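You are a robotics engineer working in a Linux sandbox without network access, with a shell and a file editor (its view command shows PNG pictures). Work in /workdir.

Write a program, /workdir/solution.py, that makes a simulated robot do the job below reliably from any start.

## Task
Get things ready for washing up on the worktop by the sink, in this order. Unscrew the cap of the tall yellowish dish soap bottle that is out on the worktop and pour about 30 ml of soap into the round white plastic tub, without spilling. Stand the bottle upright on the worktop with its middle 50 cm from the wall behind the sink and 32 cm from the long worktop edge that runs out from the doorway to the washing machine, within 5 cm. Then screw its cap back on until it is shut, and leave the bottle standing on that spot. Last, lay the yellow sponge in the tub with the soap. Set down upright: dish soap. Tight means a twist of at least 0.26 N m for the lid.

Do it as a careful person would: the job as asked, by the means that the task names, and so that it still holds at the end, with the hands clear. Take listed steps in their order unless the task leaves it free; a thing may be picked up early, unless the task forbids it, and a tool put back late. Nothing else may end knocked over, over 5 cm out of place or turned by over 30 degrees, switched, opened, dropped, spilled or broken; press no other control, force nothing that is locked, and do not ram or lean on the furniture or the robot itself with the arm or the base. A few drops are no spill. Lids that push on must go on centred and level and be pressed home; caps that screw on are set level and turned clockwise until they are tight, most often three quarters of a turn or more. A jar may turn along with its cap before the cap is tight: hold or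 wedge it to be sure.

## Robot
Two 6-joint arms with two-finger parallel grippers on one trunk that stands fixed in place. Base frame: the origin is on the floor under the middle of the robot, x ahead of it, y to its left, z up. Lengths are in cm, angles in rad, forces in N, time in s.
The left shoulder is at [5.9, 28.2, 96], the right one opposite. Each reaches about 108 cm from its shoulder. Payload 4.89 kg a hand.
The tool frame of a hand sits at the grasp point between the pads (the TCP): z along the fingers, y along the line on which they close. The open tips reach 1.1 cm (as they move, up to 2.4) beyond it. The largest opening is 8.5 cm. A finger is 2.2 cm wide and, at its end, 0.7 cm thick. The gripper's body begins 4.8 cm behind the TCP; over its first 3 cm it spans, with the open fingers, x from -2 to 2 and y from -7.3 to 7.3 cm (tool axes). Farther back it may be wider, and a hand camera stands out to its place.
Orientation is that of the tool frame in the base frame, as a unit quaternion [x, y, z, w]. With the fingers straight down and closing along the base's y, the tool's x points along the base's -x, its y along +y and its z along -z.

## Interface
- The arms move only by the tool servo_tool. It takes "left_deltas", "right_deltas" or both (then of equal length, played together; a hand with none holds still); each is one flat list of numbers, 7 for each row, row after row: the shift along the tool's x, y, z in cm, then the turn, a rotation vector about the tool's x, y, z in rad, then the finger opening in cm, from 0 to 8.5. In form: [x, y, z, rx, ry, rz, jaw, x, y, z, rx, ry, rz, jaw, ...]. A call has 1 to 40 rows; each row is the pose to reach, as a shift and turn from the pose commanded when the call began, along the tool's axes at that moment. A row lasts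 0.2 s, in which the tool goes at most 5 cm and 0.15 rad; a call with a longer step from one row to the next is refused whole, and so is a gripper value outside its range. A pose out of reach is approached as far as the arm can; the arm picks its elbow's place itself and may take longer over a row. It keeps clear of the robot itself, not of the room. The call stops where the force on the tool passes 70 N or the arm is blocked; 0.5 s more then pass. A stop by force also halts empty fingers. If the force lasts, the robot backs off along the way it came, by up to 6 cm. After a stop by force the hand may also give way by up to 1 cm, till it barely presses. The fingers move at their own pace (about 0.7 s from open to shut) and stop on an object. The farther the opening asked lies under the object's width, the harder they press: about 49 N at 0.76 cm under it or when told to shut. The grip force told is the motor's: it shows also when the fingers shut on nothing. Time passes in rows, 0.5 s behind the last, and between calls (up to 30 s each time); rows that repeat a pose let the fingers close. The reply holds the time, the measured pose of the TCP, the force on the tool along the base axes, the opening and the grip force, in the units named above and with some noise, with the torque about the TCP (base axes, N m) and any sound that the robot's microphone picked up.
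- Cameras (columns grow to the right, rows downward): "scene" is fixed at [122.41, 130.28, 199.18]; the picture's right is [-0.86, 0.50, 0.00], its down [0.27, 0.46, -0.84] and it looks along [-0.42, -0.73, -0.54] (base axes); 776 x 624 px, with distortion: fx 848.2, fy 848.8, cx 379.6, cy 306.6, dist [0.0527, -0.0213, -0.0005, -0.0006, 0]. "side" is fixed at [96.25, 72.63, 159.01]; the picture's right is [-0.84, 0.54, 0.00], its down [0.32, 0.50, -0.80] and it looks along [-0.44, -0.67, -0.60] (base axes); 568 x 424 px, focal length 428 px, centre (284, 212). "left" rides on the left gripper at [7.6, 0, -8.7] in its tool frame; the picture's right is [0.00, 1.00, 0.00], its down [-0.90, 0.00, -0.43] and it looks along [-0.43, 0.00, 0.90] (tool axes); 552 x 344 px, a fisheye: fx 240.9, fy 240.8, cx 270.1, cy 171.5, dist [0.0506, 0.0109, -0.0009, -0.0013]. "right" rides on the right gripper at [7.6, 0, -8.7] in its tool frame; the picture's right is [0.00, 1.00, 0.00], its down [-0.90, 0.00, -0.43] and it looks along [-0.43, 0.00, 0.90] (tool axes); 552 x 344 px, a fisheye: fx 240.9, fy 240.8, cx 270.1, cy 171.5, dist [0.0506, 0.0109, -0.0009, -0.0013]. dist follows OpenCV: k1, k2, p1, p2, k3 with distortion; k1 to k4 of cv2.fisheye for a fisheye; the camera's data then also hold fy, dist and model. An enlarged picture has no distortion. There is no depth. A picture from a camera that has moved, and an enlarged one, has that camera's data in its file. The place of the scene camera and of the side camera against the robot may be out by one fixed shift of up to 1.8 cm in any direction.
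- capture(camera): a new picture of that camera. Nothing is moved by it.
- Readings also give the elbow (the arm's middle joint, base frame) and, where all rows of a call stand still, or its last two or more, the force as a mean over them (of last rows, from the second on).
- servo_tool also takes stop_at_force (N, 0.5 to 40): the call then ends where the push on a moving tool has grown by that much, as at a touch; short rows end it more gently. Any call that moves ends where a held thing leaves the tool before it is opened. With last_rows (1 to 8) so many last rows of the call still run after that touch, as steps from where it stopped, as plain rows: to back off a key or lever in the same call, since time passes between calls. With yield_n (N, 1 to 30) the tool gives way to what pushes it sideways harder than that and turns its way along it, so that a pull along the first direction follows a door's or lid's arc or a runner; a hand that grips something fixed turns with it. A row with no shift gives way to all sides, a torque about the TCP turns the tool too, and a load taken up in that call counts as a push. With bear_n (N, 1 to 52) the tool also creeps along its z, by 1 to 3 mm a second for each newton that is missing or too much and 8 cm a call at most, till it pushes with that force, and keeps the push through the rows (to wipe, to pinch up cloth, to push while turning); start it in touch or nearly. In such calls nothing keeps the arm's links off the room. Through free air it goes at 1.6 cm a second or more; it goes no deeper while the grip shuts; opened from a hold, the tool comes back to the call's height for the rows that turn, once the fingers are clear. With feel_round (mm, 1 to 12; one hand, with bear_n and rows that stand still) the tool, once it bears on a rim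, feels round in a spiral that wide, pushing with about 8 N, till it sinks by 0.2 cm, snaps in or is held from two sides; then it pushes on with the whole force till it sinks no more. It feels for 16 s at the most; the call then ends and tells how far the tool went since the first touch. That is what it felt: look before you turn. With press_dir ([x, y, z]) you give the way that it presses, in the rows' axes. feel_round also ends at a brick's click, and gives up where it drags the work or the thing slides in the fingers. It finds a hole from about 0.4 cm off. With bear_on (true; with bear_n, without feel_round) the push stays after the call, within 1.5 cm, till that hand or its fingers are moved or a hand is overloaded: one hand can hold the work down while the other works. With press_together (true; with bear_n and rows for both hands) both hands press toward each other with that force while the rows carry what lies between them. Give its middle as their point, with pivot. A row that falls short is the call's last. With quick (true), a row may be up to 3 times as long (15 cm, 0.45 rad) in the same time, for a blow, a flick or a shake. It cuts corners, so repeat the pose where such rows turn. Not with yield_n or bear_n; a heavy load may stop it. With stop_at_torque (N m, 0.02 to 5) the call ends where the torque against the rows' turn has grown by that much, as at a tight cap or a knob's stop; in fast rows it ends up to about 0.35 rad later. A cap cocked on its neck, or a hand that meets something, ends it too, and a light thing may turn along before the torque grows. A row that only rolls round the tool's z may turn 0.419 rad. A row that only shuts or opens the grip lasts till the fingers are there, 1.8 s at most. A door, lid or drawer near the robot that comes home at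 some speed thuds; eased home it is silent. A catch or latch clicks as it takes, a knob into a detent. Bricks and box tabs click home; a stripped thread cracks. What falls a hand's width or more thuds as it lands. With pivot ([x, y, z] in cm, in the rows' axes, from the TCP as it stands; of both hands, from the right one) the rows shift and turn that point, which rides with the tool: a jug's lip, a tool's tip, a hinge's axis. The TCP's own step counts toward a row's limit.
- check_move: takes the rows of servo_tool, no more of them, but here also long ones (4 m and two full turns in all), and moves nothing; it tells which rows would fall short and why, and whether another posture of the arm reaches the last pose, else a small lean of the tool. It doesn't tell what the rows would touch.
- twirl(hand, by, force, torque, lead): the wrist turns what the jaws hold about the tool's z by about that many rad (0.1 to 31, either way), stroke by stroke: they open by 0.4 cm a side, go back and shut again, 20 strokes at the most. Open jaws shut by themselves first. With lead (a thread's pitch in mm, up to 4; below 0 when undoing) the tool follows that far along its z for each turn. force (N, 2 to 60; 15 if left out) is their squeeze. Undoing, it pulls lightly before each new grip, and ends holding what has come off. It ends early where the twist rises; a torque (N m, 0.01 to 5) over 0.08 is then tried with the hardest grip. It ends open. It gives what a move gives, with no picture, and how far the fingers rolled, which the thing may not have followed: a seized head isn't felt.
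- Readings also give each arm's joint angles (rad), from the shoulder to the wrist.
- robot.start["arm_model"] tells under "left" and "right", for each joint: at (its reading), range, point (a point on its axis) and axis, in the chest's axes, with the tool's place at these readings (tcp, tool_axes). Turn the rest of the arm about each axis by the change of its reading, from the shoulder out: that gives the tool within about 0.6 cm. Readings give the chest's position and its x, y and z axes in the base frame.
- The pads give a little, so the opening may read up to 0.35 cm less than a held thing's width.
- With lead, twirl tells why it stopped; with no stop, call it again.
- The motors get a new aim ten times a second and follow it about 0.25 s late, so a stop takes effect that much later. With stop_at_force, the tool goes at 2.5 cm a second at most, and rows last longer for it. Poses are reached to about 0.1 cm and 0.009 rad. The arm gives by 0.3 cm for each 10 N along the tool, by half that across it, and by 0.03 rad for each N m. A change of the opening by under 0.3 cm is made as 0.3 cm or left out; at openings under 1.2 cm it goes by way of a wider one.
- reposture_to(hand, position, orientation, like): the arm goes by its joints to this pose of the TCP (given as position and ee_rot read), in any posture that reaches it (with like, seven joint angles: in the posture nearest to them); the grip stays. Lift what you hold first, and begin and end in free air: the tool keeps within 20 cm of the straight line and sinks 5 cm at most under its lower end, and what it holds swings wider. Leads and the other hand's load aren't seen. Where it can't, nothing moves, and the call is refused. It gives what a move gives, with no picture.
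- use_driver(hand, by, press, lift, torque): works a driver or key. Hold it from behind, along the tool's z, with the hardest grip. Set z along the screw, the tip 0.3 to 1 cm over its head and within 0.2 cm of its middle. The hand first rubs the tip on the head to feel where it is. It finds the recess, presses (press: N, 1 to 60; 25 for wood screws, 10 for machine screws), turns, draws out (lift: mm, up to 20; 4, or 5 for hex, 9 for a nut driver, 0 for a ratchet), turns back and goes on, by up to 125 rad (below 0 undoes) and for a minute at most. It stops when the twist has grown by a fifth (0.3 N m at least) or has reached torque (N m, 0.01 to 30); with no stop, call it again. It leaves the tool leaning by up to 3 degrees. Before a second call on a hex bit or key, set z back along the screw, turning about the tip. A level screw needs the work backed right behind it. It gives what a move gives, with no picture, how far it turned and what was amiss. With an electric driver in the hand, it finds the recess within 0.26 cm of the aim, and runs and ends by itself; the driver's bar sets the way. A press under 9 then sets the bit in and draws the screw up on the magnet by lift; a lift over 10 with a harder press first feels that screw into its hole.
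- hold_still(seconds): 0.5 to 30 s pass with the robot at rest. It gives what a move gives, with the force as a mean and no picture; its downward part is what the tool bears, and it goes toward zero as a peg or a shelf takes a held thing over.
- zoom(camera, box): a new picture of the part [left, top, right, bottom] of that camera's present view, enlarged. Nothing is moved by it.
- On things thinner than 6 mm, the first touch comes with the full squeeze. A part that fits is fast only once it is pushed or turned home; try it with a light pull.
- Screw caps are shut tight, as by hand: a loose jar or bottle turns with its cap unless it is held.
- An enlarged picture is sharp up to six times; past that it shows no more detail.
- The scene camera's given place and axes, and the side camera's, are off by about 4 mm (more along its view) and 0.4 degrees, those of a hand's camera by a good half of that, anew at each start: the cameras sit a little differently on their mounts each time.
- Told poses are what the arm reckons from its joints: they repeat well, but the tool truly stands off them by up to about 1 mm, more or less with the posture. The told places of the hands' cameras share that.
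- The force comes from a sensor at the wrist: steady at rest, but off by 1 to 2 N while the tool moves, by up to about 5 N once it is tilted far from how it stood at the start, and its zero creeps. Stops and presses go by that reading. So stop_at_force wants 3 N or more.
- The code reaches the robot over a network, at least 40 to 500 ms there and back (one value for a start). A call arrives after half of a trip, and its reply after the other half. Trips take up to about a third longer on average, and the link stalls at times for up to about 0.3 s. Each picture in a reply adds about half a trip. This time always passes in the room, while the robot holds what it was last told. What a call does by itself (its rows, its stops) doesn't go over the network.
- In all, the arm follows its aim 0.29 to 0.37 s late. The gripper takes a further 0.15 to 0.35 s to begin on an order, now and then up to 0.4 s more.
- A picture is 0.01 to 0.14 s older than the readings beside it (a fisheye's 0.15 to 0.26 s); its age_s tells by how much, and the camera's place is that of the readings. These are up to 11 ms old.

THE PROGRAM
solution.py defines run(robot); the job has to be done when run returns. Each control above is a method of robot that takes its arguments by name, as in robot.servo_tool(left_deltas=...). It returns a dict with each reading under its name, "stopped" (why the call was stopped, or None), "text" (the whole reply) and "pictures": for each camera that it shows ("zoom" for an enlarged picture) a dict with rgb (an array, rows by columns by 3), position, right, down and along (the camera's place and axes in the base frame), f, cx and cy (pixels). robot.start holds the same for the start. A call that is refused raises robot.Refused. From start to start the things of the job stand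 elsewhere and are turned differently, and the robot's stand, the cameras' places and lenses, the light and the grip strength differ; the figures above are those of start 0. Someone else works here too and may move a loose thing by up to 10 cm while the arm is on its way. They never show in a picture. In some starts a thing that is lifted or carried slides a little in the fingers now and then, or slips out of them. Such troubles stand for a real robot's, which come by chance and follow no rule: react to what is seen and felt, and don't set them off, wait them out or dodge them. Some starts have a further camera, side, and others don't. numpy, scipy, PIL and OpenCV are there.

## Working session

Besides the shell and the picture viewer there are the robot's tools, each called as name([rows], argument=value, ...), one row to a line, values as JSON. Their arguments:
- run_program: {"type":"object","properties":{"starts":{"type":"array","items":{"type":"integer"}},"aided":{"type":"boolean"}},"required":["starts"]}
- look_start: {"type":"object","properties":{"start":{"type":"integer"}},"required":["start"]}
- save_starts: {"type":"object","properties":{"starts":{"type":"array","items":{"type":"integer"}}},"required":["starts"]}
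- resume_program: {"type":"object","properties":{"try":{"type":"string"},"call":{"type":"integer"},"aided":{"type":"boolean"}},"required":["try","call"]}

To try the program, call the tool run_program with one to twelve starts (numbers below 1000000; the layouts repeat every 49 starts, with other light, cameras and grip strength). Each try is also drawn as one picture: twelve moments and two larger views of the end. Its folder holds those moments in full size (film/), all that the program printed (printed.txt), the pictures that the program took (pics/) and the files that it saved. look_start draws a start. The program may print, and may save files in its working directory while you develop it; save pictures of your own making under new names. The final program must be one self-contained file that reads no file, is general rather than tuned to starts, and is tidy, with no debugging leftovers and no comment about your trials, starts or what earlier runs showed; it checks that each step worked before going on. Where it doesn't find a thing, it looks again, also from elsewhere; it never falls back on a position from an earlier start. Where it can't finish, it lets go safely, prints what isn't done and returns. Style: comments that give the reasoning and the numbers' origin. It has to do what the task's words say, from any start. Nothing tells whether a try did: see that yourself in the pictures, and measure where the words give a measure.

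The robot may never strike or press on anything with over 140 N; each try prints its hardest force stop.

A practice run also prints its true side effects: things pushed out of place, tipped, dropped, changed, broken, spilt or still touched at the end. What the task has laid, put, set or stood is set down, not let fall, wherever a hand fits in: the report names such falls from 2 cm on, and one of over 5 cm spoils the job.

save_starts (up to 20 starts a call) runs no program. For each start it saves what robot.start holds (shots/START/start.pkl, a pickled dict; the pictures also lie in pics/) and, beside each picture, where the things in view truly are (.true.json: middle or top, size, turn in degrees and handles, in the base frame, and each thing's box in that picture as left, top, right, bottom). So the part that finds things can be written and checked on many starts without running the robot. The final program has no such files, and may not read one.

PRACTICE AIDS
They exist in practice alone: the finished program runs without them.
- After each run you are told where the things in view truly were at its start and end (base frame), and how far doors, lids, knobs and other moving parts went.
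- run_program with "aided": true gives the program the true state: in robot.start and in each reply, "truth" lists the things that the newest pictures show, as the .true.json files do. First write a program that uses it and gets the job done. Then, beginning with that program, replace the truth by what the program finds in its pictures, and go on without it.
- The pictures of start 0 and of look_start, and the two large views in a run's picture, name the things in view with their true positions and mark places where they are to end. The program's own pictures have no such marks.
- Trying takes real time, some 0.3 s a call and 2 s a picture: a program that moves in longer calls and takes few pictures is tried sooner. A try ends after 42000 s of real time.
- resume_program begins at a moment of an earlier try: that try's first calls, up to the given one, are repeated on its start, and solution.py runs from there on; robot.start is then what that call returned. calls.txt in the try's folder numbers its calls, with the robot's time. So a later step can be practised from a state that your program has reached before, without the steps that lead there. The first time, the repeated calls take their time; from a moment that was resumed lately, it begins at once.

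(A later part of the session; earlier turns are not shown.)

```bash
cd /workdir; cat src/e_hands.py src/f_job.py
```

```text
# ---------------------------------------------------------------- moving the hands

OPEN = 8.5
ROOMY = 4.0     # cm of clearance beyond which more is no better
# Places to wait at, by hand and by whether its wrist is flipped: drawn back from the
# worktop, the door frame and each other.
REST = {("left", False): (np.array([30.0, 38.0, 128.0]), from_above(0, 0)),
        ("right", False): (np.array([30.0, -12.0, 125.0]), from_above(0, 0)),
        ("right", True): (np.array([38.0, -12.0, 112.0]), from_side(rad(35), rad(10)))}
# The right wrist is flipped where it is nearly straight, so that the hand sweeps little.
BEFORE_FLIP = (np.array([24.0, 9.0, 126.0]), turn(heading(0.5), rad(55)) @ from_above(0.5, 0))
AFTER_FLIP = (np.array([28.0, 12.0, 126.0]), from_side(rad(92), 0))


class Hand:
    """One arm: its readings, its moves and what it would pass on its way."""

    def __init__(self, job, name):
        self.job, self.name = job, name
        self.aim, self.jaw = self.pose, OPEN
        self.holds, self.load = None, ()        # the name of what it carries, and that as balls

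    def reading(self, what):
        return np.array(self.job.now[f"{self.name}_{what}"])

    @property
    def pose(self):
        return self.reading("position"), Rotation.from_quat(self.reading("ee_rot")).as_matrix()

    @property
    def flipped(self):
        return bool(self.reading("joint angles")[5] < 0)

    def play(self, poses, **limits):
        """Goes through the poses; returns why it was stopped, or None.

        Rows count from the commanded pose, which under load is not the measured one, so
        that is kept as self.aim.
        """
        for first in range(0, len(poses), 40):
            (place, axes), part = self.aim, poses[first:first + 40]
            rows = [[*(p - place) @ axes, *Rotation.from_matrix(axes.T @ a).as_rotvec(), self.jaw]
                    for p, a in part]
            stopped = self.job.call("servo_tool", **limits,
                                    **{f"{self.name}_deltas": np.ravel(rows).tolist()})
            self.aim = self.pose if stopped else part[-1]
            if self.holds and (self.reading("grip_force") < 1 or "left the tool" in str(stopped)):
                name, self.holds, self.load, self.aim = self.holds, None, (), self.pose
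                raise (BottleSlipped if name == "bottle" else Slipped)(f"the {name} slipped out")
            if stopped:
                return stopped
        return None

    def move(self, pose, step=2.5, swing=0.1, **limits):
        return self.play(line(self.aim, pose, step, swing), **limits)

    def shift(self, by, step=2.5, **limits):
        return self.move(shifted(self.aim, by), step, **limits)

    def grip(self, jaw):
        self.jaw = jaw
        self.play([self.aim] * 2)

    def squeeze(self, widths):
        """Grips in full, which takes 0.76 cm under the width; tells whether that is as expected."""
        self.grip(widths[0] - 0.76)
        return widths[0] < self.reading("gripper_width") < widths[1]

    def release(self, jaw):
        self.holds, self.load = None, ()
        self.grip(jaw)

    def lower(self, by, force=3):
        """Goes down slowly until it meets something; tells whether it did."""
        return bool(self.shift(-by * UP, step=0.3, stop_at_force=force))

    def balls(self, poses, jaw=None, load=None, flipped=None):
        return arm_balls(self.name, poses, self.flipped if flipped is None else flipped,
                         self.jaw if jaw is None else jaw, self.load if load is None else load)

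    def clearance(self, poses, skip=(), other=None, **state):
        """Least gap to the room and the other arm, up to ROOMY; far below 0 out of reach.

        The other arm is taken as it stands, unless its balls are given.
        """
        balls, reached = self.balls(poses, **state)
        if not reached.all():
            return -100.0
        if other is None:
            partner = self.job.right if self is self.job.left else self.job.left
            other = partner.balls([partner.pose])[0]
        balls, other = balls.reshape(-1, 4), np.reshape(other, (-1, 4))
        between = cdist(balls[:, :3], other[:, :3]) - balls[:, 3:] - other[:, 3]
        return min(self.job.room.clearance(balls, skip), between.min(initial=ROOMY))

    def routes(self, start, goal):
        """Ways through free air, the plainest first: straight, over the top, round the side."""
        def raised(pose, z):
            return at(pose[0], max(z, pose[0][2])), pose[1]

        low, high = sorted((start, goal), key=lambda pose: pose[0][2])
        if self.holds == "cap" and high[0][2] - low[0][2] > 10:
            # A cap that falls from high up bounces far, so it is high only beside the bottle.
            for place in sorted(rings(high[0], [(0, 10), (0, 14)], 16),
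                                key=lambda place: apart(place, low[0]) + 2 * apart(place, high[0])):
                if apart(place, low[0]) < apart(low[0], high[0]):
                    route = [low, (at(place, low[0][2]), high[1]), (place, high[1]), high]
                    yield route if low is start else route[::-1]
        yield [start, goal]
        for z in (104, 112, 118, 126, 134):
            first, last = raised(start, z), raised(goal, z)
            yield [start, first, last, goal]
            yield [start, first, (last[0], start[1]), goal]
            yield [start, (first[0], goal[1]), last, goal]
        for z in (104, 112, 120):
            first, last = raised(start, z), raised(goal, z)
            way = line(first, last)
            middle, midway = way[len(way) // 2]
            yield [start, (middle, midway), goal]       # where the start is too far out to rise
            for place in rings(middle, [(0, 8), (0, 16)], 8):
                for axes in (midway, start[1], goal[1]):
                    yield [start, raised(start, 104), (place, axes), goal]
            if not self.load:
                yield [start, first, REST[self.name, self.flipped], last, goal]

    def travel(self, goal, step=3.0):
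        """Goes by the first route that keeps 2.5 cm, or as much as its ends do, from everything."""
        start = self.aim = self.pose
        leaving, options = self.clearance([start]), []
        enough = min(2.5, leaving, self.clearance([goal])) - 0.2
        for route in self.routes(start, goal):
            options.append((self.clearance(through(route)), route))
            if options[-1][0] > enough:
                break
        gap, route = max(options, key=lambda option: option[0])
        if gap < min(0.0, leaving - 0.2):
            raise Trouble(f"the {self.name} hand has no clear way")
        stopped = self.play(through(route, step=step))
        if stopped or np.linalg.norm(self.pose[0] - goal[0]) > 1.0:
            raise Trouble(f"the {self.name} hand did not get there: {stopped}")
        self.aim = self.pose

    def rest(self):
        pose = REST[self.name, self.flipped]
        if np.linalg.norm(self.pose[0] - pose[0]) > 1:
            self.travel(pose)

    def change_wrist(self, flipped):
        """Flips the right wrist or turns it back."""
        start, goal = (BEFORE_FLIP, AFTER_FLIP) if flipped else (AFTER_FLIP, BEFORE_FLIP)
        self.travel(start)
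        joints = posture(self.name, [goal], flipped)[0][0]
        self.job.call("reposture_to", hand=self.name, position=goal[0].tolist(),
                      orientation=Rotation.from_matrix(goal[1]).as_quat().tolist(),
                      like=np.insert(joints, 2, 0).tolist())
        self.aim = self.pose
        if self.flipped != flipped:
            raise Trouble("the wrist did not change its posture")

    def look(self, points=None):
        """The hand camera's picture, or an enlargement that holds these points."""
        if points is None:
            return View(self.job.robot.capture(camera=self.name)["pictures"][self.name])
        place, axes = self.pose
        wide = View({**self.job.lenses[self.name], "position": place + axes @ CAMERA,
                     **dict(zip(("right", "down", "along"), CAMERA_AXES @ axes.T))})
        pixels = wide.pixels(points)
        low, high = pixels.min(axis=0), pixels.max(axis=0)
        half = np.clip((high - low).max() / 2 + 10, 25, wide.size[1] / 2)
        middle = np.clip((low + high) / 2, half, wide.size - half)
        box = np.r_[middle - half, middle + half].astype(int).tolist()
        return View(self.job.robot.zoom(camera=self.name, box=box)["pictures"]["zoom"])


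def watching(point, azimuth, lean, distance):
    """The pose from which a hand's camera sees the point well clear of the fingers."""
    axes = from_above(azimuth, lean)
    return point - axes @ (CAMERA + distance * np.array([-0.17, 0.0, 0.985])), axes
# ---------------------------------------------------------------- the job

TRIES = 6
CAP_LEAN = rad(20)      # leaning, the hand reaches far enough to turn the cap at the goal
STROKE = rad(35)        # the cap is turned from this far on one side to as far on the other
RISE = 0.06             # cm that the thread of 3 mm pitch lifts the cap in such a stroke
CAP_OPEN = 6.5
# The least and the most that the fingers read on the cap, the oval neck and the body.
CAP_WIDTHS, NECK_WIDTHS, BODY_WIDTHS = (2.8, 3.5), (1.3, 2.8), (4.0, 4.6)
GRIP_Z = 102.3          # under the shoulder, where the hand's camera sees ring and soap
DIP = rad(8)            # lifts the wrist of the hand on the bottle over the tub's rim
DOSE = 30.0             # ml, from the task
ML_PER_CM = 20.7        # the bottle's inner section
POUR_TILT = 104         # degrees; the bottle's cone then slopes a little toward the mouth
FLOW = 1.85             # ml that the neck lets through in a row of 0.2 s, at that tilt
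LEAD_ROWS = 1.9         # tipping and raising the bottle pour as much as so many rows
TIGHT = 0.35            # N m: the task's 0.26 and a margin for the sensor's error
SPONGE_OPEN, SPONGE_JAW, PRESS_JAW = 6.7, 4.0, 2.0      # the sponge is squeezed with 4 to 7 N
SPONGE_LEANS = rad(np.arange(0, 51, 10))
RELEASE_Z = 94.7        # the sponge's middle where its corners come to rest on the tub's wall


def cap_grip(cap, azimuth, lean=CAP_LEAN):
    """The ends of the pads, 1.65 cm beyond the TCP, lie on the cap. Their lowest corner,
    2.25 cm beyond it and 1.1 aside, stays off the ring and off the worktop."""
    pose = backed((cap, from_above(azimuth, lean)), 1.65)
    lowest = pose[0][2] - 2.25 * np.cos(lean) - 1.1 * abs(np.sin(lean))
    return shifted(pose, max(0, WORKTOP + 0.15 - lowest) * UP)


def body_grip(place, azimuth):
    return at(place, GRIP_Z), from_side(azimuth, DIP)


def sponge_grip(middle, azimuth, lean):
    """Only the finger tips pinch the sponge's top, since they could not open deep in the tub."""
    return backed((middle + (SPONGE[2] / 2 - 0.8) * UP, from_above(azimuth, lean)), 1.3)


def as_load(pose, balls):
    """Balls (middle, radius) in the room as a load of the hand at this pose."""
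    return [(*(middle - pose[0]) @ pose[1], radius) for middle, radius in balls]


def best_of(options, what):
    """The choice in the best of the (clearance, cost, choice) options."""
    options = [option for option in options if option[0] > 0]
    if not options:
        raise Trouble(f"there is no room to {what}")
    return max(options, key=lambda option: option[0] - option[1])[2]


class Job:
    """The steps of the job, and what is known of the things."""

    def __init__(self, robot):
        self.robot, self.now, self.room = robot, robot.start, None
        self.lenses = robot.start["pictures"]
        self.left, self.right = Hand(self, "left"), Hand(self, "right")
        self.held = None        # the ring's middle and the bottle's axes, in the right tool's frame
        self.poured = 0.0

    def call(self, control, **arguments):
        self.now = getattr(self.robot, control)(**arguments)
        return self.now["stopped"]

    # ------------------------------------------------------------ looking

    def survey(self):
        """Finds the worktop, readies the arms and finds the things."""
        def views():
            for camera in ("right", "left", "side", "scene"):
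                if camera in self.lenses:
                    yield View(self.lenses[camera])
            for by in ([-5, 0, 0], [0, 8, 0]):
                self.right.shift(np.array(by))
                yield self.right.look()

        corner = next(filter(None, map(find_corner, views())), None)
        if corner is None:
            raise Trouble("the worktop's corner is not in sight")
        self.room = Room(*corner)
        self.left.rest()
        self.right.change_wrist(flipped=True)
        self.right.rest()
        self.search("bottle", "tub", "sponge")

    def note(self, name, view):
        """Looks for the thing in this view and keeps its place; tells whether it was there."""
        found = FINDERS[name](view, self.room)
        if found:
            self.room.things[name], self.room.turns[name] = found
        return bool(found)

    def confirm(self, name, hand):
        """Takes a close look where the thing was last seen; tells whether it is about there."""
        (foot, _), (head, top) = HULLS[name][0], HULLS[name][-1]
        place = at(self.room.things[name], 0)
        return self.note(name, hand.look(rings(place, [(WORKTOP, foot + 1), (top, head + 0.5)])))

    def spot(self, name, hand):
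        """Finds the thing from where the hand is, in the whole picture if it was moved."""
        if name in self.room.things and self.confirm(name, hand):
            return True
        return self.note(name, hand.look()) and self.confirm(name, hand)

    def search(self, *names):
        """Looks for the things from one place after another with the left hand's camera."""
        room = self.room
        for u, v, azimuth, lean, distance in ((22, 58, 0, 22, 56), (24, 35, -45, 30, 45),
                                              (18, 82, 0, 25, 50), (30, 48, -20, 25, 45),
                                              (28, 66, -60, 25, 45), (14, 18, -85, 35, 40)):
            pose = watching(room.place(u, v), room.angle + rad(azimuth), rad(lean), distance)
            if self.left.clearance([pose]) > 1:
                self.left.travel(pose)
                view = self.left.look()
                names = [name for name in names
                         if not (self.note(name, view) and self.confirm(name, self.left))]
                if not names:
                    return
        raise Trouble(f"the {names[0]} is not in sight")

    def hover(self, name, hand, grip):
        """Brings the hand 6 cm before its grip on the thing, and follows if that is moved.

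        grip gives the hand's pose for the thing's place.
        """
        things = self.room.things
        for _ in range(TRIES):
            place = things[name]
            hand.travel(backed(grip(place), 6))
            if not self.spot(name, hand):
                self.search(name)
            elif apart(things[name], place) < 1.5:
                return
        raise Trouble(f"the {name} does not stay in its place")

    def take_cap(self, name, grip, widths=CAP_WIDTHS):
        """From hovering, grips the cap or the bottle's top; tells whether that worked."""
        left, things = self.left, self.room.things
        place = things[name]
        met = left.move(grip(place), step=1.0, stop_at_force=10)
        if not met and self.confirm(name, left) and apart(things[name], place) < 0.8:
            left.move(grip(things[name]))
            if left.squeeze(widths):
                return True
            left.grip(CAP_OPEN)
        left.move(backed(left.aim, 6))
        return False

    # ------------------------------------------------------------ opening the bottle

    def station_clearance(self, place, azimuth):
        """The least gap while the right hand holds the bottle there and the left turns the cap."""
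        hold, middle = body_grip(place, azimuth), bearing(BASE["left"], place)
        ways = [backed(hold, by) for by in (0, 6, 12)] + [shifted(hold, 3 * UP)]
        strokes = [cap_grip(at(place, CAP_Z + height), middle + off)
                   for off, height in ((-STROKE, 0), (0, 0), (STROKE, 0), (STROKE, 3), (0, 5))]
        holder = self.right.balls([hold], BODY_WIDTHS[0] - 0.7, ())[0]
        return min(self.right.clearance(ways, ["bottle"], other=[], jaw=OPEN, load=()),
                   self.left.clearance(strokes, ["bottle"], other=holder, jaw=5, load=()))

    def passing(self, place):
        """The least gap beside the bottle on a straight way to this place."""
        way = np.linspace(at(self.room.things["bottle"], 96), at(place, 96), 12)[3:]
        return self.room.clearance(np.c_[way, np.full(len(way), BODY[0])], ["bottle"])

    def plan_carry(self):
        """Where the left hand should take the bottle, and by how much it should turn it, so
        that the right can hold it by its narrow sides."""
        room, cap = self.room, self.room.things["bottle"]
        places = [cap] + [room.place(u, v, CAP_Z) for u in (9, 15, 21) for v in range(62, 84, 5)]
        options = []
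        for place in places:
            if apart(place, room.goal) < 10:     # the goal is for after the pouring
                continue
            passing = self.passing(place) + 1
            for off in rad(np.arange(-40, 21, 10)):
                azimuth = bearing(BASE["right"], place) + off
                by = wrap(azimuth - room.turns["bottle"], np.pi)
                before = (bearing(BASE["left"], cap) + bearing(BASE["left"], place) - by) / 2
                grips = [cap_grip(cap, before), cap_grip(place, before + by)]
                gap = min(passing, self.station_clearance(place, azimuth),
                          self.left.clearance(line(*grips, 6, 0.4) + grips, ["bottle"]))
                cost = 0.02 * apart(place, cap) + 0.2 * abs(by) + 0.5 * abs(off + rad(10))
                options.append((gap, cost, (before, before + by, place)))
        return best_of(options, "open the bottle")

    def carry_by_cap(self, before, after, place):
        """Takes the bottle by its top to the place, just clear of the worktop, and lets go of it.
        Meanwhile the hand turns from one azimuth to the other."""
        def grip(cap):
            return cap_grip(cap, before)

        left, things, lift = self.left, self.room.things, 1.5 * UP
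        seen, widths = things["bottle"], CAP_WIDTHS if self.room.shut else NECK_WIDTHS
        self.hover("bottle", left, grip)
        if apart(things["bottle"], seen) < 1.5 and self.take_cap("bottle", grip, widths):
            if not (left.shift(lift, step=0.8) or left.move(cap_grip(place + lift, after), 1.6, 0.08)):
                left.lower(2.1)
            things["bottle"] = at(backed(left.pose, -1.65)[0], CAP_Z)
            left.grip(CAP_OPEN)
            left.move(backed(left.aim, 6))

    def hold_bottle(self):
        """Has the right hand hold the standing bottle, which the left first puts right for it."""
        left, right, room = self.left, self.right, self.room
        left.jaw = CAP_OPEN
        for _ in range(TRIES):
            self.hover("bottle", left, lambda cap: cap_grip(cap, bearing(BASE["left"], cap)))
            self.spot("tub", left)
            cap, toward = room.things["bottle"], bearing(BASE["right"], room.things["bottle"])
            azimuth = toward + wrap(room.turns["bottle"] - toward, np.pi)
            # An open bottle is taken where it stands if that can be done at all.
            gap = self.station_clearance(cap, azimuth)
            if (gap < 0.3 or abs(azimuth - toward) > rad(50)
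                    or room.shut and (gap < 2 or apart(cap, room.goal) < 9)):
                self.carry_by_cap(*self.plan_carry())
                continue
            hold = body_grip(cap, azimuth)
            right.travel(backed(hold, 12))
            for pose in (backed(hold, 12), hold):
                right.move(pose, step=2)
                if not self.confirm("bottle", left) or apart(room.things["bottle"], cap) > 1:
                    break
            else:
                if self.grip_bottle(cap, azimuth):
                    return
            right.move(backed(hold, 12))
            right.rest()
        raise Trouble("the bottle could not be gripped")

    def grip_bottle(self, place, azimuth):
        """Shuts the right hand on the bottle that stands there; tells whether that worked."""
        right = self.right
        if not right.squeeze(BODY_WIDTHS):
            right.grip(OPEN)
            return False
        tcp, tool = right.pose
        self.held = (at(place, RING_Z) - tcp) @ tool, tool.T @ turn(UP, azimuth)
        right.holds = "bottle"
        right.load = as_load(right.pose, [(at(place, WORKTOP + height), radius) for height, radius
                                          in ((4.5, 3.6), (9, 3.6), (13, 3.6), (17, 2.6), (20.5, 1.8))])
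        return True

    def regrip_cap(self, cap, azimuth):
        """Lets go of the cap and takes it anew; returns its middle, corrected by feel.

        Fingers that close off the cap's middle are pushed toward it: the two arms give by
        0.03 cm a newton together.
        """
        left = self.left
        left.release(4.6)
        left.move(cap_grip(cap, azimuth), swing=0.14)
        free = left.reading("force")
        if not left.squeeze(CAP_WIDTHS):
            raise Slipped("the cap is not between the fingers")
        across = left.aim[1][:, 1]
        return cap + np.clip(0.03 * (left.reading("force") - free) @ across, -0.2, 0.2) * across

    def loosen(self, cap):
        """Turns the gripped cap back, stroke by stroke, and lifts it off."""
        left, room = self.left, self.room
        middle = bearing(BASE["left"], room.things["bottle"])
        for stroke in range(15):
            if stroke >= 3 or not room.shut:        # the thread is about four strokes long
                # A cap that is off rises freely; 5 N is twice the bottle's weight.
                seated = left.aim
                if not left.shift(0.8 * UP, step=0.25, stop_at_force=5):
                    room.shut = False
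                    self.lift_cap(3)
                    return
                left.move(seated)
            cap = self.regrip_cap(cap, middle - STROKE) + RISE * UP
            left.move(cap_grip(cap, middle + STROKE))
        raise Trouble("the cap does not come off")

    def take_cap_off(self):
        """Takes the cap off the held bottle and lays it aside; tells whether it was there."""
        def grip(cap):
            return cap_grip(cap, bearing(BASE["left"], cap) - STROKE)

        self.hover("bottle", self.left, grip)
        if not self.take_cap("bottle", grip):
            return False
        self.loosen(self.room.things["bottle"])
        self.put_cap_down(CAP_LEAN)
        return True

    def unscrew(self):
        self.hold_bottle()
        try:
            if not any(self.take_cap_off() for _ in range(TRIES)):
                raise Trouble("the cap could not be gripped")
        except Slipped:
            self.recover_cap()
```

```bash
cd /workdir; cat src/g_cap.py src/h_pour.py
```

```text
    # ------------------------------------------------------------ the loose cap

    def lift_cap(self, by):
        self.room.things.pop("cap", None)
        self.left.holds, self.left.load = "cap", [(0, 0, 1.65, 1.8)]
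        self.left.shift(by * UP, step=1.0)

    def cap_room(self, place, azimuth, lean):
        """The least gap for the open left hand at a cap on the worktop."""
        grip = cap_grip(place, azimuth, lean)
        return self.left.clearance([grip, backed(grip, 6)], ["cap"], jaw=CAP_OPEN, load=())

    def suits_cap(self, place):
        """Whether the cap may wait there: well in from the edge, and out of the way of the
        arm that is to hold the bottle at the goal."""
        u, v, _ = self.room.local(place)
        return u > 7 and v > GOAL[1] + 14

    def put_cap_down(self, lean):
        """Lays the cap on the nearest free place, with the hand leaning so, and looks at it."""
        left, room = self.left, self.room
        options = []
        for place in (room.place(u, v, WORKTOP + 1) for u in range(10, 33, 4) for v in range(67, 100, 4)):
            for off in rad([0] if lean == CAP_LEAN else np.arange(-180, 180, 30)):
                azimuth = bearing(BASE["left"], place) + off
                cost = (0.1 * apart(place, left.pose[0]) + 0.05 * apart(place, room.goal)
                        - 0.05 * room.local(place)[0])
                options.append((self.cap_room(place, azimuth, lean), cost, (place, azimuth)))
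        place, azimuth = best_of(options, "lay the cap down")
        left.travel(cap_grip(place + 2 * UP, azimuth, lean), step=2)
        left.lower(2.8)
        left.release(CAP_OPEN)
        room.things["cap"] = place
        left.move(backed(left.aim, 6))
        if not self.spot("cap", left):
            self.search("cap")

    def plan_cap_grip(self):
        """The azimuth and the lean for taking the cap as it lies, and the lean for laying it
        down so that it comes nearer to lying with its closed end up.

        A cap on its back is turned onto its side. From there, it tips over by itself once it
        is turned by more than 27 degrees.
        """
        place, closed = self.room.things["cap"], self.room.turns["cap"]
        toward = bearing(BASE["left"], place)
        around = toward + rad(np.arange(-180, 180, 15))
        if closed[2] > 0.5:
            grips = [(azimuth, 20, 20) for azimuth in around]
        elif closed[2] < -0.5:
            grips = [(azimuth, *leans) for azimuth in around for leans in ((35, -50), (-45, 40))]
        else:
            azimuth = bearing([0, 0], closed)
            grips = [(azimuth + side, lean, lean + by) for side, by in ((0, 50), (np.pi, -50))
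                     for lean in range(-40, 41, 10) if -50 <= lean + by <= 40]
        return best_of([(self.cap_room(place, azimuth, rad(lean)),
                         0.3 * abs(wrap(azimuth - toward)) + 0.01 * abs(then),
                         (azimuth, rad(lean), rad(then))) for azimuth, lean, then in grips],
                       "take the cap")

    def pick_cap(self):
        """Takes the cap from the worktop; returns whether it lay upright, and the lean for
        laying it down again."""
        def grip(place):
            return cap_grip(place, *self.plan_cap_grip()[:2])

        self.left.jaw = CAP_OPEN
        for _ in range(TRIES):
            self.hover("cap", self.left, grip)
            upright, (azimuth, lean, then) = self.room.turns["cap"][2] > 0.5, self.plan_cap_grip()
            self.left.travel(backed(cap_grip(self.room.things["cap"], azimuth, lean), 6))
            if self.take_cap("cap", lambda place: cap_grip(place, azimuth, lean)):
                self.lift_cap(3)
                return upright, then
        raise Trouble("the cap could not be picked up")

    def reach_cap(self):
        """Finds the fallen cap, and takes the bottle away if that or its arm is in the way."""
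        room = self.room
        for last in (False, False, True):
            try:
                if not self.spot("cap", self.left):
                    self.search("cap")
                self.plan_cap_grip()
                return
            except Trouble:
                if last:
                    raise
            # Far from the edge, since a cap caught in the right hand falls out when that opens.
            away = room.things.get("cap", room.things["bottle"])
            self.stand_bottle([(place, 20 / (apart(place, away) + 1) - 0.1 * room.local(place)[0])
                               for place in self.bottle_places()])

    def recover_cap(self):
        """Has the fallen cap lie upright on a free place."""
        left, room = self.left, self.room
        for _ in range(TRIES):
            with suppress(Slipped):
                left.grip(CAP_OPEN)
                # Lost over the bottle and not seen on the worktop, it may sit on the neck.
                if apart(left.pose[0], room.things["bottle"]) < 3 and not self.spot("cap", left):
                    self.take_cap_off()
                self.reach_cap()
                if room.turns["cap"][2] > 0.5 and self.suits_cap(room.things["cap"]):
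                    return
                self.put_cap_down(self.pick_cap()[1])
        raise Trouble("the cap could not be laid upright")
    # ------------------------------------------------------------ pouring

    def bottle_pose(self):
        tcp, tool = self.right.pose
        return tcp + tool @ self.held[0], tool @ self.held[1]

    def holding(self, ring, axes):
        """The right hand's pose that puts the bottle's ring there and its axes so."""
        tool = axes @ self.held[1].T
        return ring - tool @ self.held[0], tool

    def see_bottle(self):
        """Looks how the upright bottle sits in the right hand, in which it may have slid."""
        right = self.right
        for radius in (2.3, 4.5, 2.3, 2.3):
            ring = self.bottle_pose()[0]
            found = find_round(right.look(rings(ring, [(-radius, radius), (radius / 2, radius)])), RING, ring)
            if found:
                tcp, tool = right.pose
                self.held = (found[0] - tcp) @ tool, tool.T @ found[1] @ turn(UP, bearing([0, 0], tool[:, 2]))
                if np.linalg.norm(found[0] - ring) < 1:
                    return
        raise Trouble("the bottle's neck is not in sight")

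    def gauge(self):
        """How many ml the upright bottle lacks, counted from its ring; None if it can't be read.

        The soap's edge shows badly against some backgrounds, so the hand turns for another look.
        """
        for by in rad([0, 12, -24]):
            pose = turned(self.right.aim, self.right.aim[0], turn(UP, by))
            if by and self.right.clearance([pose]) > 0:
                self.right.move(pose)
            self.call("hold_still", seconds=1)       # for the soap to settle
            self.see_bottle()
            ring, axes = self.bottle_pose()
            view = self.right.look(rings(ring + 3 * axes[:, 0], [(-8, 1.3), (-16, 1.3)]))
            depth = find_soap(view, ring, axes[:, 2])
            if depth:
                return depth * ML_PER_CM
        return None

    def lift_bottle(self):
        """Takes the bottle up, if it stands, drawing it in so that the arm keeps its reach."""
        self.left.rest()
        if self.room.things.pop("bottle", None) is not None:
            self.right.shift(1.5 * UP, step=0.8)
            inward = shifted(backed(self.right.aim, 4), 2 * UP)
            if self.right.clearance([inward]) > 0.5:
                self.right.move(inward, step=1.5)

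    def recover_bottle(self):
        """Takes hold anew of the bottle that has slipped out, if it has come to stand."""
        right = self.right
        self.room.things["bottle"] = at(self.bottle_pose()[0], CAP_Z)
        right.grip(OPEN)
        for by in (12, 8, 5):       # it may stand between the fingers, so these go straight back
            if right.clearance([backed(right.aim, by)], ["bottle"]) > 0:
                right.move(backed(right.aim, by), step=1.5)
                break
        right.rest()
        self.hold_bottle()

    def tipped(self, target, azimuth, tilt):
        """The pose with the bottle beside a target in the tub, tipped toward it about the fingers.

        The bottle's foot stays 1.3 cm higher than the rim, wherever the tub may be. Pouring,
        the mouth is 4 cm over the rim and 1 cm short of the target, for the stream's arc.
        """
        tilt = rad(tilt)
        axes = turn(heading(azimuth), tilt) @ turn(UP, azimuth)
        z = TUB_RIM_Z + max(6.5, 1.3 + (GRIP_Z - WORKTOP) * np.cos(tilt) + BODY[1] * np.sin(tilt))
        grip = at(target, z) + 10.7 * heading(azimuth + np.pi / 2)
        return self.holding(grip + (RING_Z - GRIP_Z) * axes[:, 2], axes)

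    def peeping(self, target, azimuth):
        """Poses from upright to 60 degrees, at which no soap runs yet. The hand is drawn back,
        which keeps it in reach and gives its camera a view of the tub."""
        return [self.tipped(target - 5 * heading(azimuth), azimuth, tilt)
                for tilt in (0, 3, *range(9, 58, 8), 60)]

    def plan_pour(self):
        """The target in the tub, its middle if that is in easy reach, and the hand's azimuth."""
        tub = self.room.things["tub"]
        toward = bearing(BASE["right"], tub)
        options = []
        for short in (0, 2):
            for off in rad(np.arange(-60, 61, 4)):
                aim = tub - short * heading(toward), toward + off
                poses = [self.tipped(*aim, tilt) for tilt in (60, 75, 90, POUR_TILT + 4)]
                options.append((self.right.clearance(poses + self.peeping(*aim)[::3], ["tub"]),
                                abs(off) + 0.6 * short, aim))
        return best_of(options, "pour")

    def dip(self, aim, rows):
        """Pours for so many rows of 0.2 s, if the tub is in its place; tells whether it was."""
        right, things = self.right, self.room.things
        way, tub = self.peeping(*aim), things["tub"]
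        right.move(way[0])
        stopped = right.play(way)
        seen = not stopped and self.note("tub", right.look())
        in_place = seen and apart(things["tub"], tub) < 1.5
        if in_place:
            things["tub"] = tub         # the look from above was the better one
            self.poured += FLOW * (rows + LEAD_ROWS)
            tilts = [63, *np.linspace(68, POUR_TILT, 6)]
            tilts += [POUR_TILT] * rows + tilts[-2::-1] + [60, 60]
            stopped = right.play(line(way[-1], self.tipped(*aim, 60), step=2)
                                 + [self.tipped(*aim, tilt) for tilt in tilts])
        right.play(line(right.aim, way[-1], step=2) + way[::-1])
        if stopped:
            raise Trouble(f"the pouring was stopped: {stopped}")
        if not seen:
            self.search("tub")
        return in_place

    def pour(self):
        """Pours in short dips, and reads between them how far the soap has sunk in all.

        Soap that clings to the bottle's wall makes the level read too low by up to 8 ml, so
        a reading counts only as far as the neck can have let that much through.
        """
        empty_at_first = None
        for _ in range(2 * TRIES):
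            try:
                self.lift_bottle()
                aim = self.plan_pour()
                self.right.travel(self.peeping(*aim)[0], step=2)
                if not (empty_at_first or self.poured):
                    empty_at_first = self.gauge()
                before = self.poured
                rows = max(1, round(min(DOSE - before, 0.6 * DOSE) / FLOW - LEAD_ROWS))
                if self.dip(aim, rows):
                    empty, least = self.gauge(), before + 0.4 * (self.poured - before)
                    if empty and empty_at_first:
                        self.poured = np.clip(empty - empty_at_first, least, self.poured + 2)
            except BottleSlipped:
                self.recover_bottle()
            if self.poured > DOSE - 2.8:        # the shortest dip would overshoot by more
                return
        raise Trouble(f"only {self.poured:.0f} ml were poured")

    # ------------------------------------------------------------ standing the bottle

    def plan_stand(self, places):
        """The best of the (place, cost) pairs for standing the bottle, and the hand's azimuth."""
        options = []
        for place, cost in places:
            beside = self.room.clearance(np.r_[at(place, 95), BODY[0]])
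            for off in rad(np.arange(-40, 21, 10)):
                azimuth = bearing(BASE["right"], place) + off
                options.append((min(2 * beside, self.station_clearance(place, azimuth)),
                                cost + 0.5 * abs(off + rad(10)), (place, azimuth)))
        return best_of(options, "stand the bottle")

    def set_down(self, place, azimuth):
        """Lowers the held bottle there; tells whether it met the worktop and nothing else."""
        def over(height):
            return self.holding(at(place, RING_Z + height), turn(UP, azimuth))

        right = self.right
        right.travel(over(3), step=2)
        self.see_bottle()
        right.move(over(2.5))
        if right.lower(3.5) and abs(self.bottle_pose()[0][2] - RING_Z) < 1:
            return True
        right.move(over(3))
        return False

    def stand_bottle(self, places):
        """Stands the held bottle on one of the places, lets go of it and takes hold of it anew."""
        right, room = self.right, self.room
        for _ in range(TRIES):
            try:
                self.lift_bottle()
                place, azimuth = self.plan_stand(places)
                if self.set_down(place, azimuth):
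                    break
                self.search(*room.things)       # something has come to lie there
            except BottleSlipped:
                self.recover_bottle()
        else:
            raise Trouble("the bottle could not be stood down")
        room.things["bottle"] = at(place, CAP_Z)
        right.release(OPEN)
        right.move(body_grip(place, azimuth))
        if not self.grip_bottle(place, azimuth):
            raise Trouble("the bottle does not stand between the fingers")

    def bottle_places(self):
        return [self.room.place(u, v) for u in (10, 18, 26) for v in range(36, 86, 8)]

    def goal_places(self):
        """The goal itself, else up to 3 cm beside it, which leaves 2 cm for errors; with costs."""
        goal = self.room.goal
        return [(place, apart(place, goal)) for place in (goal, *rings(goal, [(0, 1.5), (0, 3)], 8))]

    def stand_at_goal(self):
        self.stand_bottle(self.goal_places())
```

```bash
cd /workdir; cat src/j_sponge.py src/k_end.py dev/make.py dev/h_log.py dev/h_all.py dev/h_resume.py
```

```text
    # ------------------------------------------------------------ the sponge

    def sponge_room(self, hand, name, azimuth, lean):
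        """The least gap for the hand that takes the sponge, or that lets go of it in the tub."""
        place = self.room.things[name]
        grip = sponge_grip(place if name == "sponge" else at(place, RELEASE_Z), azimuth, lean)
        poses = [grip, backed(grip, 6), shifted(grip, 6 * UP)]
        if name == "tub":       # also high up for a look, and over its far side for pressing
            poses += [shifted(grip, 9 * UP), shifted(grip, 5 * UP + 3 * heading(bearing(BASE[hand.name], place)))]
        return hand.clearance(poses, [name], load=(), jaw=OPEN if name == "sponge" else SPONGE_OPEN)

    def tub_options(self, hand, leans, azimuth):
        """Options of (azimuth, lean) for the hand in the tub; better the less it leans and turns."""
        around = bearing(BASE[hand.name], self.room.things["tub"]) + rad(np.arange(-90, 91, 15))
        return [(self.sponge_room(hand, "tub", other, lean), 2 * lean + 0.3 * abs(wrap(other - azimuth)),
                 (other, lean)) for lean in leans for other in around]

    def plan_sponge(self, hand):
        """The azimuth and the lean for taking the sponge by its long sides."""
        options = []
        for azimuth in self.room.turns["sponge"] + rad([0, 180]):
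            for lean in SPONGE_LEANS:
                taking = self.sponge_room(hand, "sponge", azimuth, lean)
                if taking > 0:
                    options += [(min(taking, gap), cost, (azimuth, lean))
                                for gap, cost, _ in self.tub_options(hand, [lean], azimuth)]
        return best_of(options, "move the sponge")

    def hand_for_sponge(self):
        """The left hand, which is the farther from the door frame, unless it can't reach."""
        try:
            self.plan_sponge(self.left)
        except Trouble:
            self.left.rest()
            if self.right.flipped:
                self.right.change_wrist(flipped=False)
            return self.right
        self.right.rest()
        return self.left

    def pick_sponge(self, hand):
        """Takes the sponge; returns the hand's azimuth and lean."""
        things = self.room.things
        hand.jaw = OPEN
        for _ in range(TRIES):
            self.hover("sponge", hand, lambda middle: sponge_grip(middle, *self.plan_sponge(hand)))
            middle, (azimuth, lean) = things["sponge"], self.plan_sponge(hand)
            grip = sponge_grip(middle, azimuth, lean)
            hand.travel(backed(grip, 6))
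            if not hand.move(grip, step=1.0, stop_at_force=6):
                hand.grip(SPONGE_JAW)
                if hand.reading("grip_force") < 1.5:        # on its edge, it is that much narrower
                    hand.grip(SPONGE_JAW - SPONGE[1] + SPONGE[2])
                if hand.reading("grip_force") > 1.5:
                    del things["sponge"]
                    hand.holds = "sponge"
                    hand.load = as_load(hand.pose, [(middle + along * heading(azimuth), 2.7)
                                                    for along in (0, -2.5, 2.5)])
                    hand.shift(2.5 * UP, step=1.0)
                    return azimuth, lean
                hand.grip(OPEN)
            hand.move(backed(hand.aim, 6))
        raise Trouble("the sponge could not be picked up")

    def hover_over_tub(self, hand, plan):
        """Brings the hand straight over the tub, where its camera sees past fingers and sponge."""
        self.hover("tub", hand, lambda tub: backed(sponge_grip(at(tub, RELEASE_Z + 9), *plan()), -6))

    def put_sponge(self, hand, taken, lean):
        """Lowers the sponge into the tub, level and centred, for it only just fits."""
        def plan():
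            return best_of(self.tub_options(hand, [lean], taken), "lay the sponge in the tub")

        self.hover_over_tub(hand, plan)
        (tcp, tool), tub = hand.pose, self.room.things["tub"]
        azimuth, middle = bearing(tool[:, 0], [0, 0]), tcp + tool @ hand.load[0][:3]
        middle, sag = find_held_sponge(hand.look(), middle, azimuth) or (middle, 0)
        level = turn(heading(azimuth - np.pi / 2), np.clip(sag, -0.2, 0.2))
        hand.move(shifted(turned(hand.aim, middle, level), at(tub, TUB_RIM_Z + 2.5) - middle), step=1.5)
        self.room.turns["sponge"] = azimuth
        hand.lower(hand.aim[0][2] - sponge_grip(at(tub, RELEASE_Z), azimuth, lean)[0][2], force=8)
        # The rim leaves the fingers little room, and a finger that brushes the sponge rolls it.
        hand.release(SPONGE_OPEN)
        hand.shift(0.7 * UP, step=0.4)
        hand.grip(SPONGE_OPEN + 0.8)
        hand.shift(5 * UP, step=1.0)

    def settle_sponge(self, hand):
        """Presses the sponge down, whose corners catch on the tub's sloping wall; tells whether
        it then lies within the tub."""
        def plan():
            return best_of(self.tub_options(hand, SPONGE_LEANS, length), "reach into the tub")

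        length = self.room.turns["sponge"]
        ends = [length, length + np.pi]
        hand.grip(PRESS_JAW)
        for _ in range(4):
            self.hover_over_tub(hand, plan)
            view, tub, (azimuth, lean) = hand.look(), self.room.things["tub"], plan()
            # Where the sponge seems to lie at the height of the rim: all within it, if it is down.
            seen = [view.on_level(patch, TUB_RIM_Z) - tub for patch in yellow_patches(view)]
            seen = [points for points in seen if np.linalg.norm(points.mean(axis=0)) < TUB_RIM]
            if not seen or len(seen[0]) < 300:
                return False
            outside = seen[0][np.linalg.norm(seen[0], axis=1) > TUB_RIM + 0.2]
            if not ends and len(outside) < 20:
                return True
            for end in ends or [bearing([0, 0], outside.mean(axis=0))]:
                # Leaning fingers pass the rim 3 cm above their tips, and need 2.2 cm to it.
                spot, slant = 2.6 * heading(end), 3 * np.tan(lean) * heading(azimuth)
                spot = slant + (spot - slant) * min(1, 3.3 / np.linalg.norm(spot - slant))
                above = backed((tub + spot + 2.5 * UP, from_above(azimuth, lean)), 2.3)
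                hand.move(above)
                hand.lower(6.0, force=8)
                hand.move(above, step=1.0)
            ends = []
        return False

    def lay_sponge(self):
        for _ in range(TRIES):
            self.search("sponge", "tub")
            hand = self.hand_for_sponge()
            try:
                self.put_sponge(hand, *self.pick_sponge(hand))
            except Slipped:             # it may have fallen into the tub or beside it
                hand.shift(3 * UP)
            settled = self.settle_sponge(hand)
            hand.rest()
            if settled:
                return
        raise Trouble("the sponge does not stay in the tub")
    # ------------------------------------------------------------ ending

    def let_go(self):
        """Opens the hands and draws them back from the standing bottle."""
        left, right = self.left, self.right
        if left.jaw < CAP_OPEN:
            left.release(CAP_OPEN)
            left.move(backed(left.aim, 6))
        if right.jaw < OPEN:
            right.release(OPEN)
            right.move(backed(right.aim, 12))
        right.rest()

    def give_up(self):
        """Sets down what the hands hold, as well as that still goes, and lets go."""
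        room, failures = self.room, (Trouble, self.robot.Refused)
        with suppress(*failures):
            if self.left.holds == "cap":
                self.put_cap_down(CAP_LEAN)
        with suppress(*failures):
            if self.right.holds == "bottle" and "bottle" not in room.things:
                self.stand_bottle(self.goal_places() + [(place, 4) for place in self.bottle_places()])
        for hand in (self.left, self.right):
            with suppress(*failures):
                if hand.holds and hand.holds not in room.things:
                    hand.lower(hand.pose[0][2] - WORKTOP)
        with suppress(*failures):
            self.let_go()
            self.left.rest()

    def finish(self):
        self.keep_bottle()
        self.left.rest()


def run(robot):
    job = Job(robot)
    steps = [("find the things", job.survey),
             ("unscrew the cap", job.unscrew),
             ("pour 30 ml of soap", job.pour),
             ("stand the bottle on its spot", job.stand_at_goal),
             ("screw the cap on", job.shut),
             ("lay the sponge in the tub", job.lay_sponge),
             ("check the bottle's spot", job.finish)]
    for number, (_, step) in enumerate(steps):
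        try:
            step()
        except (Trouble, robot.Refused) as trouble:
            if job.room:
                job.give_up()
            print(f"Stopped, since {trouble}. Not done:", ", ".join(name for name, _ in steps[number:]))
            return
    print(f"Done, with {job.poured:.0f} ml poured.")
"""python3 dev/make.py [hookfile]: joins src parts to solution.py; with a hook file, a dev build"""
import glob, sys
s='\n\n'.join(open(f).read().rstrip('\n')+'\n' for f in sorted(glob.glob('/workdir/src/?_*.py')))
for h in sys.argv[1:]: s+='\n\n'+open(h).read()
open('/workdir/solution.py','w').write(s)
# ======== dev only ========
import pickle, time
np.set_printoptions(precision=2,suppress=True,linewidth=200)
TR={};LOG=open('log.txt','w')
def log(*a): print(*a,file=LOG,flush=True)
def say(*a): print(*a);log(*a)
class Proxy:
    def __init__(s,robot):
        s.r=robot;s.start=robot.start;s.Refused=robot.Refused;s.n=0;s.t=0;s.views=[];s.see(robot.start,'start',{})
    def see(s,r,name,k):
        s.t=r.get('time',s.t)
        for t in r.get('truth',[]):
            o=TR.get(t['name']);TR[t['name']]=t
            if o and t['name'] in('food tub','sponge','dish soap','lid') and 'centre' in t and np.linalg.norm(np.array(t['centre'])-o['centre'])>.6: log(f'   ~{t["name"]} now',t['centre'],t.get('yaw'),t.get('tilt'))
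        if r.get('pictures') and name!='start':
            s.views.append((s.n,name,{k:TR[k] for k in('food tub','sponge','dish soap','lid') if k in TR}))
        if name in('capture','zoom','start'): return
        ex=[l for l in r['text'].split('\n') if l and not l.startswith(('left_','right_','chest','time','left joints','right joints'))]
        log(f'   #{s.n} {s.t:.1f}',*[f"|{h[0]} {r[h+'_position']} F{r[h+'_force']} T{r[h+'_torque']} w{r[h+'_gripper_width']} g{r[h+'_grip_force']}" for h in('left','right') if h+'_deltas' in k or name!='servo_tool' or r.get('stopped')],[e[:260] for e in ex] or '')
    def __getattr__(s,name):
        def f(**k):
            r=getattr(s.r,name)(**k);s.n+=1;s.see(r,name,k);return r
        return f
NAMES={'bottle':'dish soap','tub':'food tub','sponge':'sponge','cap':'lid'}
_note=Job.note
def note(s,name,view):
    ok=_note(s,name,view);t=TR.get(NAMES[name])
    log(f'   #{s.robot.n} note',name,*(('err',s.room.things[name]-t['centre']) if t and ok else ()),*((s.room.things[name],np.round(s.room.turns[name],2)) if ok else ['NOT FOUND']));return ok
Job.note=note
def wrapf(name):
    f=globals()[name]
    def g(*a,**k):
        r=f(*a,**k);log('     ',name,'->',*((r[0],np.degrees(r[1][:2,2]).round(1)) if name=='find_round' and r else [r]));return r
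    globals()[name]=g
wrapf('find_round');wrapf('find_held_sponge');wrapf('find_soap')
def wrapm(cls,name):
    f=getattr(cls,name)
    def g(s,*a,**k):
        try: r=f(s,*a,**k)
        except Trouble as e: log(f'#{s.robot.n} {s.robot.t:.0f}s {name} !!',e);raise
        log(f'#{s.robot.n} {s.robot.t:.0f}s {name} ->',r);return r
    setattr(cls,name,g)
for n in vars(Job).copy():
    if n not in 'call note confirm spot station_clearance cap_room suits_cap bottle_pose holding tipped peeping plan_cap_grip plan_sponge sponge_room tub_options passing goal_places bottle_places __init__'.split() and callable(getattr(Job,n)): wrapm(Job,n)
def lid():
    l=TR.get('lid',{});b=TR.get('dish soap',{});log('   lid',l.get('centre'),l.get('yaw'),l.get('tilt'),'bottle',b.get('centre'),b.get('yaw'),b.get('tilt'))
def finish(p): pickle.dump(p.views,open('views.pkl','wb'))
_run=run
def run(robot):
    P=Proxy(robot)
    try: _run(P);lid()
    finally: finish(P)
CAP_JAW,BODY_JAW=2.04,3.24
def resumed(robot, cap=False, bottle=False):
    """a Job at a resumed moment, with the room from the truth"""
    P=Proxy(robot);st=dict(robot.start);st['pictures']={}
    for c in('scene','left','right'): st['pictures'].update(P.capture(camera=c)['pictures'])
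    P.start=st;j=Job(P)
    j.room=room=Room(at(TR['sink side worktop']['top'],0)-[26,41,0],0.)
    room.things={'bottle':at(TR['dish soap']['centre'],CAP_Z),'tub':at(TR['food tub']['centre'],97),'sponge':np.array(TR['sponge']['centre'])}
    room.turns={'bottle':rad(TR['dish soap']['yaw']),'tub':UP,'sponge':rad(90),'cap':UP}
    if 'lid' in TR and TR['lid']['centre'][2]<93: room.things['cap']=np.array(TR['lid']['centre'])
    for h in(j.left,j.right):
        h.jaw=float(min(8.5,h.reading('gripper_width')))
        if h.reading('grip_force')>20: h.jaw=CAP_JAW if h is j.left else BODY_JAW
    if j.right.jaw==BODY_JAW:
        r=j.right;tcp,tool=r.pose;place=room.things['bottle'];az=bearing([0,0],tool[:,2])
        j.held=(at(place,RING_Z)-tcp)@tool,tool.T@turn(UP,az);r.holds='bottle'
        r.load=as_load(r.pose,[(at(place,WORKTOP+h),q) for h,q in((4.5,3.6),(9,3.6),(13,3.6),(17,2.6),(20.5,1.8))])
    return P,j
```

```bash
cd /workdir; cat dev/t_seat.py; python3 dev/t_seat.py 019 027 028 034; ls runs
```

```text
import sys,re,glob,os,numpy as np
rows=[]
for d in sorted(glob.glob('/workdir/runs/*')):
    run=os.path.basename(d)
    if not any(run.startswith(a) for a in sys.argv[1:]): continue
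    L=open(d+'/log.txt').read().split('\n')
    az=None
    for i,l in enumerate(L):
        m=re.search(r'plan_stand -> .*float64\((.*?)\)',l)
        if m: az=float(m[1])
        m=re.search(r'~dish soap now \[.*?\] (\S+)',l)
        if m: yaw=np.radians(float(m[1]))
        if 'centre_cap -> (' in l:
            f=[np.array(re.sub(r'[\[\]]',' ',x.split('->')[1]).split(),float) for x in L[i-2:i]]
            ok=any('seat_cap -> [' in x for x in L[i+1:i+7] ) and not any('centre_cap' in x for x in L[i+1:i+6])
            a=(yaw+np.pi/2)%np.pi-np.pi/2;e=np.array([[np.cos(a),np.sin(a)],[-np.sin(a),np.cos(a)]])
            rows.append((ok,*(e@(f[1][:2]-f[0][:2])),*(e@f[0][3:]),*(e@f[1][3:]),np.degrees(a),run))
for r in sorted(rows,key=lambda r:r[1]): print('ok  ' if r[0] else 'FAIL','off %5.2f %5.2f necklean %4.1f %4.1f caplean %4.1f %4.1f az %3.0f'%r[1:8],r[8])
FAIL off -0.09 -0.04 necklean -0.8 -0.5 caplean -0.7  0.9 az  10 019_start24
FAIL off -0.08 -0.01 necklean -0.5 -0.3 caplean -0.9  0.3 az  26 034_start174
ok   off -0.07 -0.01 necklean -0.4  0.7 caplean  0.3  1.8 az  13 019_start51
ok   off -0.07 -0.06 necklean -0.8 -0.4 caplean -0.3  0.9 az  10 019_start24
FAIL off -0.07 -0.03 necklean -0.5 -0.6 caplean  0.2  0.8 az  24 034_start172
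FAIL off -0.07  0.02 necklean -0.8  0.9 caplean  1.0  1.3 az  24 034_start176
FAIL off -0.07 -0.04 necklean -0.8 -0.4 caplean -0.4  0.9 az  10 019_start24
ok   off -0.06 -0.01 necklean -0.6  0.3 caplean  1.3  1.3 az  22 034_start168
FAIL off -0.05  0.02 necklean -0.5  0.6 caplean  1.1  0.3 az  24 027_start114
FAIL off -0.05 -0.02 necklean -0.6  0.8 caplean  0.0  1.1 az  24 034_start176
ok   off -0.05  0.05 necklean -0.2  0.3 caplean  0.6  0.3 az  19 019_start15
FAIL off -0.05 -0.03 necklean -0.7 -0.3 caplean  0.2  0.5 az   9 034_start181
ok   off -0.04  0.05 necklean -0.5  0.4 caplean  0.3  0.5 az  12 027_start111
FAIL off -0.04 -0.02 necklean -0.5  0.8 caplean  1.0  1.3 az  24 034_start176
ok   off -0.04 -0.05 necklean -0.5 -0.3 caplean -0.5  0.3 az  26 034_start174
ok   off -0.03 -0.04 necklean -1.1  0.6 caplean  0.7  1.2 az  23 027_start108
ok   off -0.02  0.10 necklean -0.7  0.9 caplean -0.3  1.5 az  31 019_start23
ok   off -0.02 -0.00 necklean -0.6 -0.1 caplean  0.6  1.1 az  23 034_start175
ok   off -0.02  0.07 necklean -0.3  1.5 caplean  0.5  1.1 az  27 019_start31
ok   off -0.02 -0.05 necklean -0.6  0.4 caplean  0.2  0.8 az  13 034_start177
ok   off -0.02 -0.04 necklean -0.5  0.3 caplean  0.7  1.6 az  27 034_start182
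ok   off -0.02  0.03 necklean -0.4  0.6 caplean  0.2 -0.3 az  27 034_start166
ok   off -0.02 -0.04 necklean -0.4 -0.2 caplean -0.1  0.7 az   9 034_start181
ok   off -0.02  0.05 necklean -1.0  0.4 caplean  0.1  0.8 az  19 034_start180
ok   off -0.02 -0.06 necklean -0.4 -0.6 caplean  0.4  0.7 az  24 034_start172
ok   off -0.01 -0.01 necklean -0.8 -0.1 caplean  0.5  1.0 az  22 027_start115
ok   off -0.00  0.01 necklean -0.4  1.3 caplean  0.7  0.9 az  26 019_start26
ok   off -0.00  0.02 necklean -0.4  0.0 caplean  0.5  1.1 az  16 027_start103
ok   off -0.00  0.03 necklean -0.8  0.1 caplean  0.2  0.0 az  15 027_start101
FAIL off -0.00  0.07 necklean -0.1  1.3 caplean  0.5  1.1 az  26 019_start26
ok   off  0.00  0.00 necklean -0.7 -1.1 caplean  0.5  0.9 az  21 019_start11
ok   off  0.00  0.07 necklean -0.5  0.7 caplean  0.8  1.8 az  18 027_start112
ok   off  0.00 -0.01 necklean -0.4 -0.4 caplean  1.4  1.1 az  34 034_start169
ok   off  0.01  0.07 necklean -0.3  0.8 caplean  1.0  1.4 az  31 028_start6
ok   off  0.01  0.02 necklean -0.6  0.7 caplean  0.0 -0.2 az  24 027_start114
ok   off  0.01 -0.00 necklean -0.3 -0.1 caplean  0.2  0.5 az  18 028_start110
ok   off  0.01 -0.00 necklean -0.7  0.3 caplean  0.8  1.1 az  15 027_start102
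ok   off  0.01  0.05 necklean -0.7  0.7 caplean  0.3  1.7 az  24 034_start176
FAIL off  0.02  0.03 necklean -0.2 -0.3 caplean  0.3  0.4 az  18 028_start110
ok   off  0.02 -0.00 necklean -0.5 -0.7 caplean -0.4  1.9 az  29 028_start106
ok   off  0.03 -0.01 necklean -0.8 -0.2 caplean  0.2  1.3 az  21 034_start179
ok   off  0.03  0.06 necklean -0.5  0.0 caplean  0.9  1.7 az  26 019_start1
ok   off  0.04  0.00 necklean -0.7 -0.5 caplean -0.6  0.3 az  26 028_start118
ok   off  0.05  0.06 necklean -0.2  0.5 caplean -0.5 -0.4 az  23 027_start105
003_start0
004_start0
005_start0
006_start0
007_start0
008_start0
009_start0
010_start0
011_start0
012_start0
013_start0
013_start11
013_start23
013_start24
013_start3
013_start4
014_start0
014_start1
014_start11
014_start23
014_start24
014_start6
015_start0
015_start18
015_start2
015_start26
015_start6
015_start9
016_start0
017_start18
018_start0
019_start1
019_start11
019_start15
019_start23
019_start24
019_start26
019_start31
019_start51
020_start26
021_start26
022_start15
023_start26
024_start15
025_start26
026_start15
027_start101
027_start102
027_start103
027_start105
027_start106
027_start108
027_start110
027_start111
027_start112
027_start114
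027_start115
027_start118
028_start106
028_start110
028_start118
028_start6
029_start110
030_start110
031_start6
032_start6
033_start110
034_start166
034_start168
034_start169
034_start172
034_start174
034_start175
034_start176
034_start177
034_start179
034_start180
034_start181
034_start182
```

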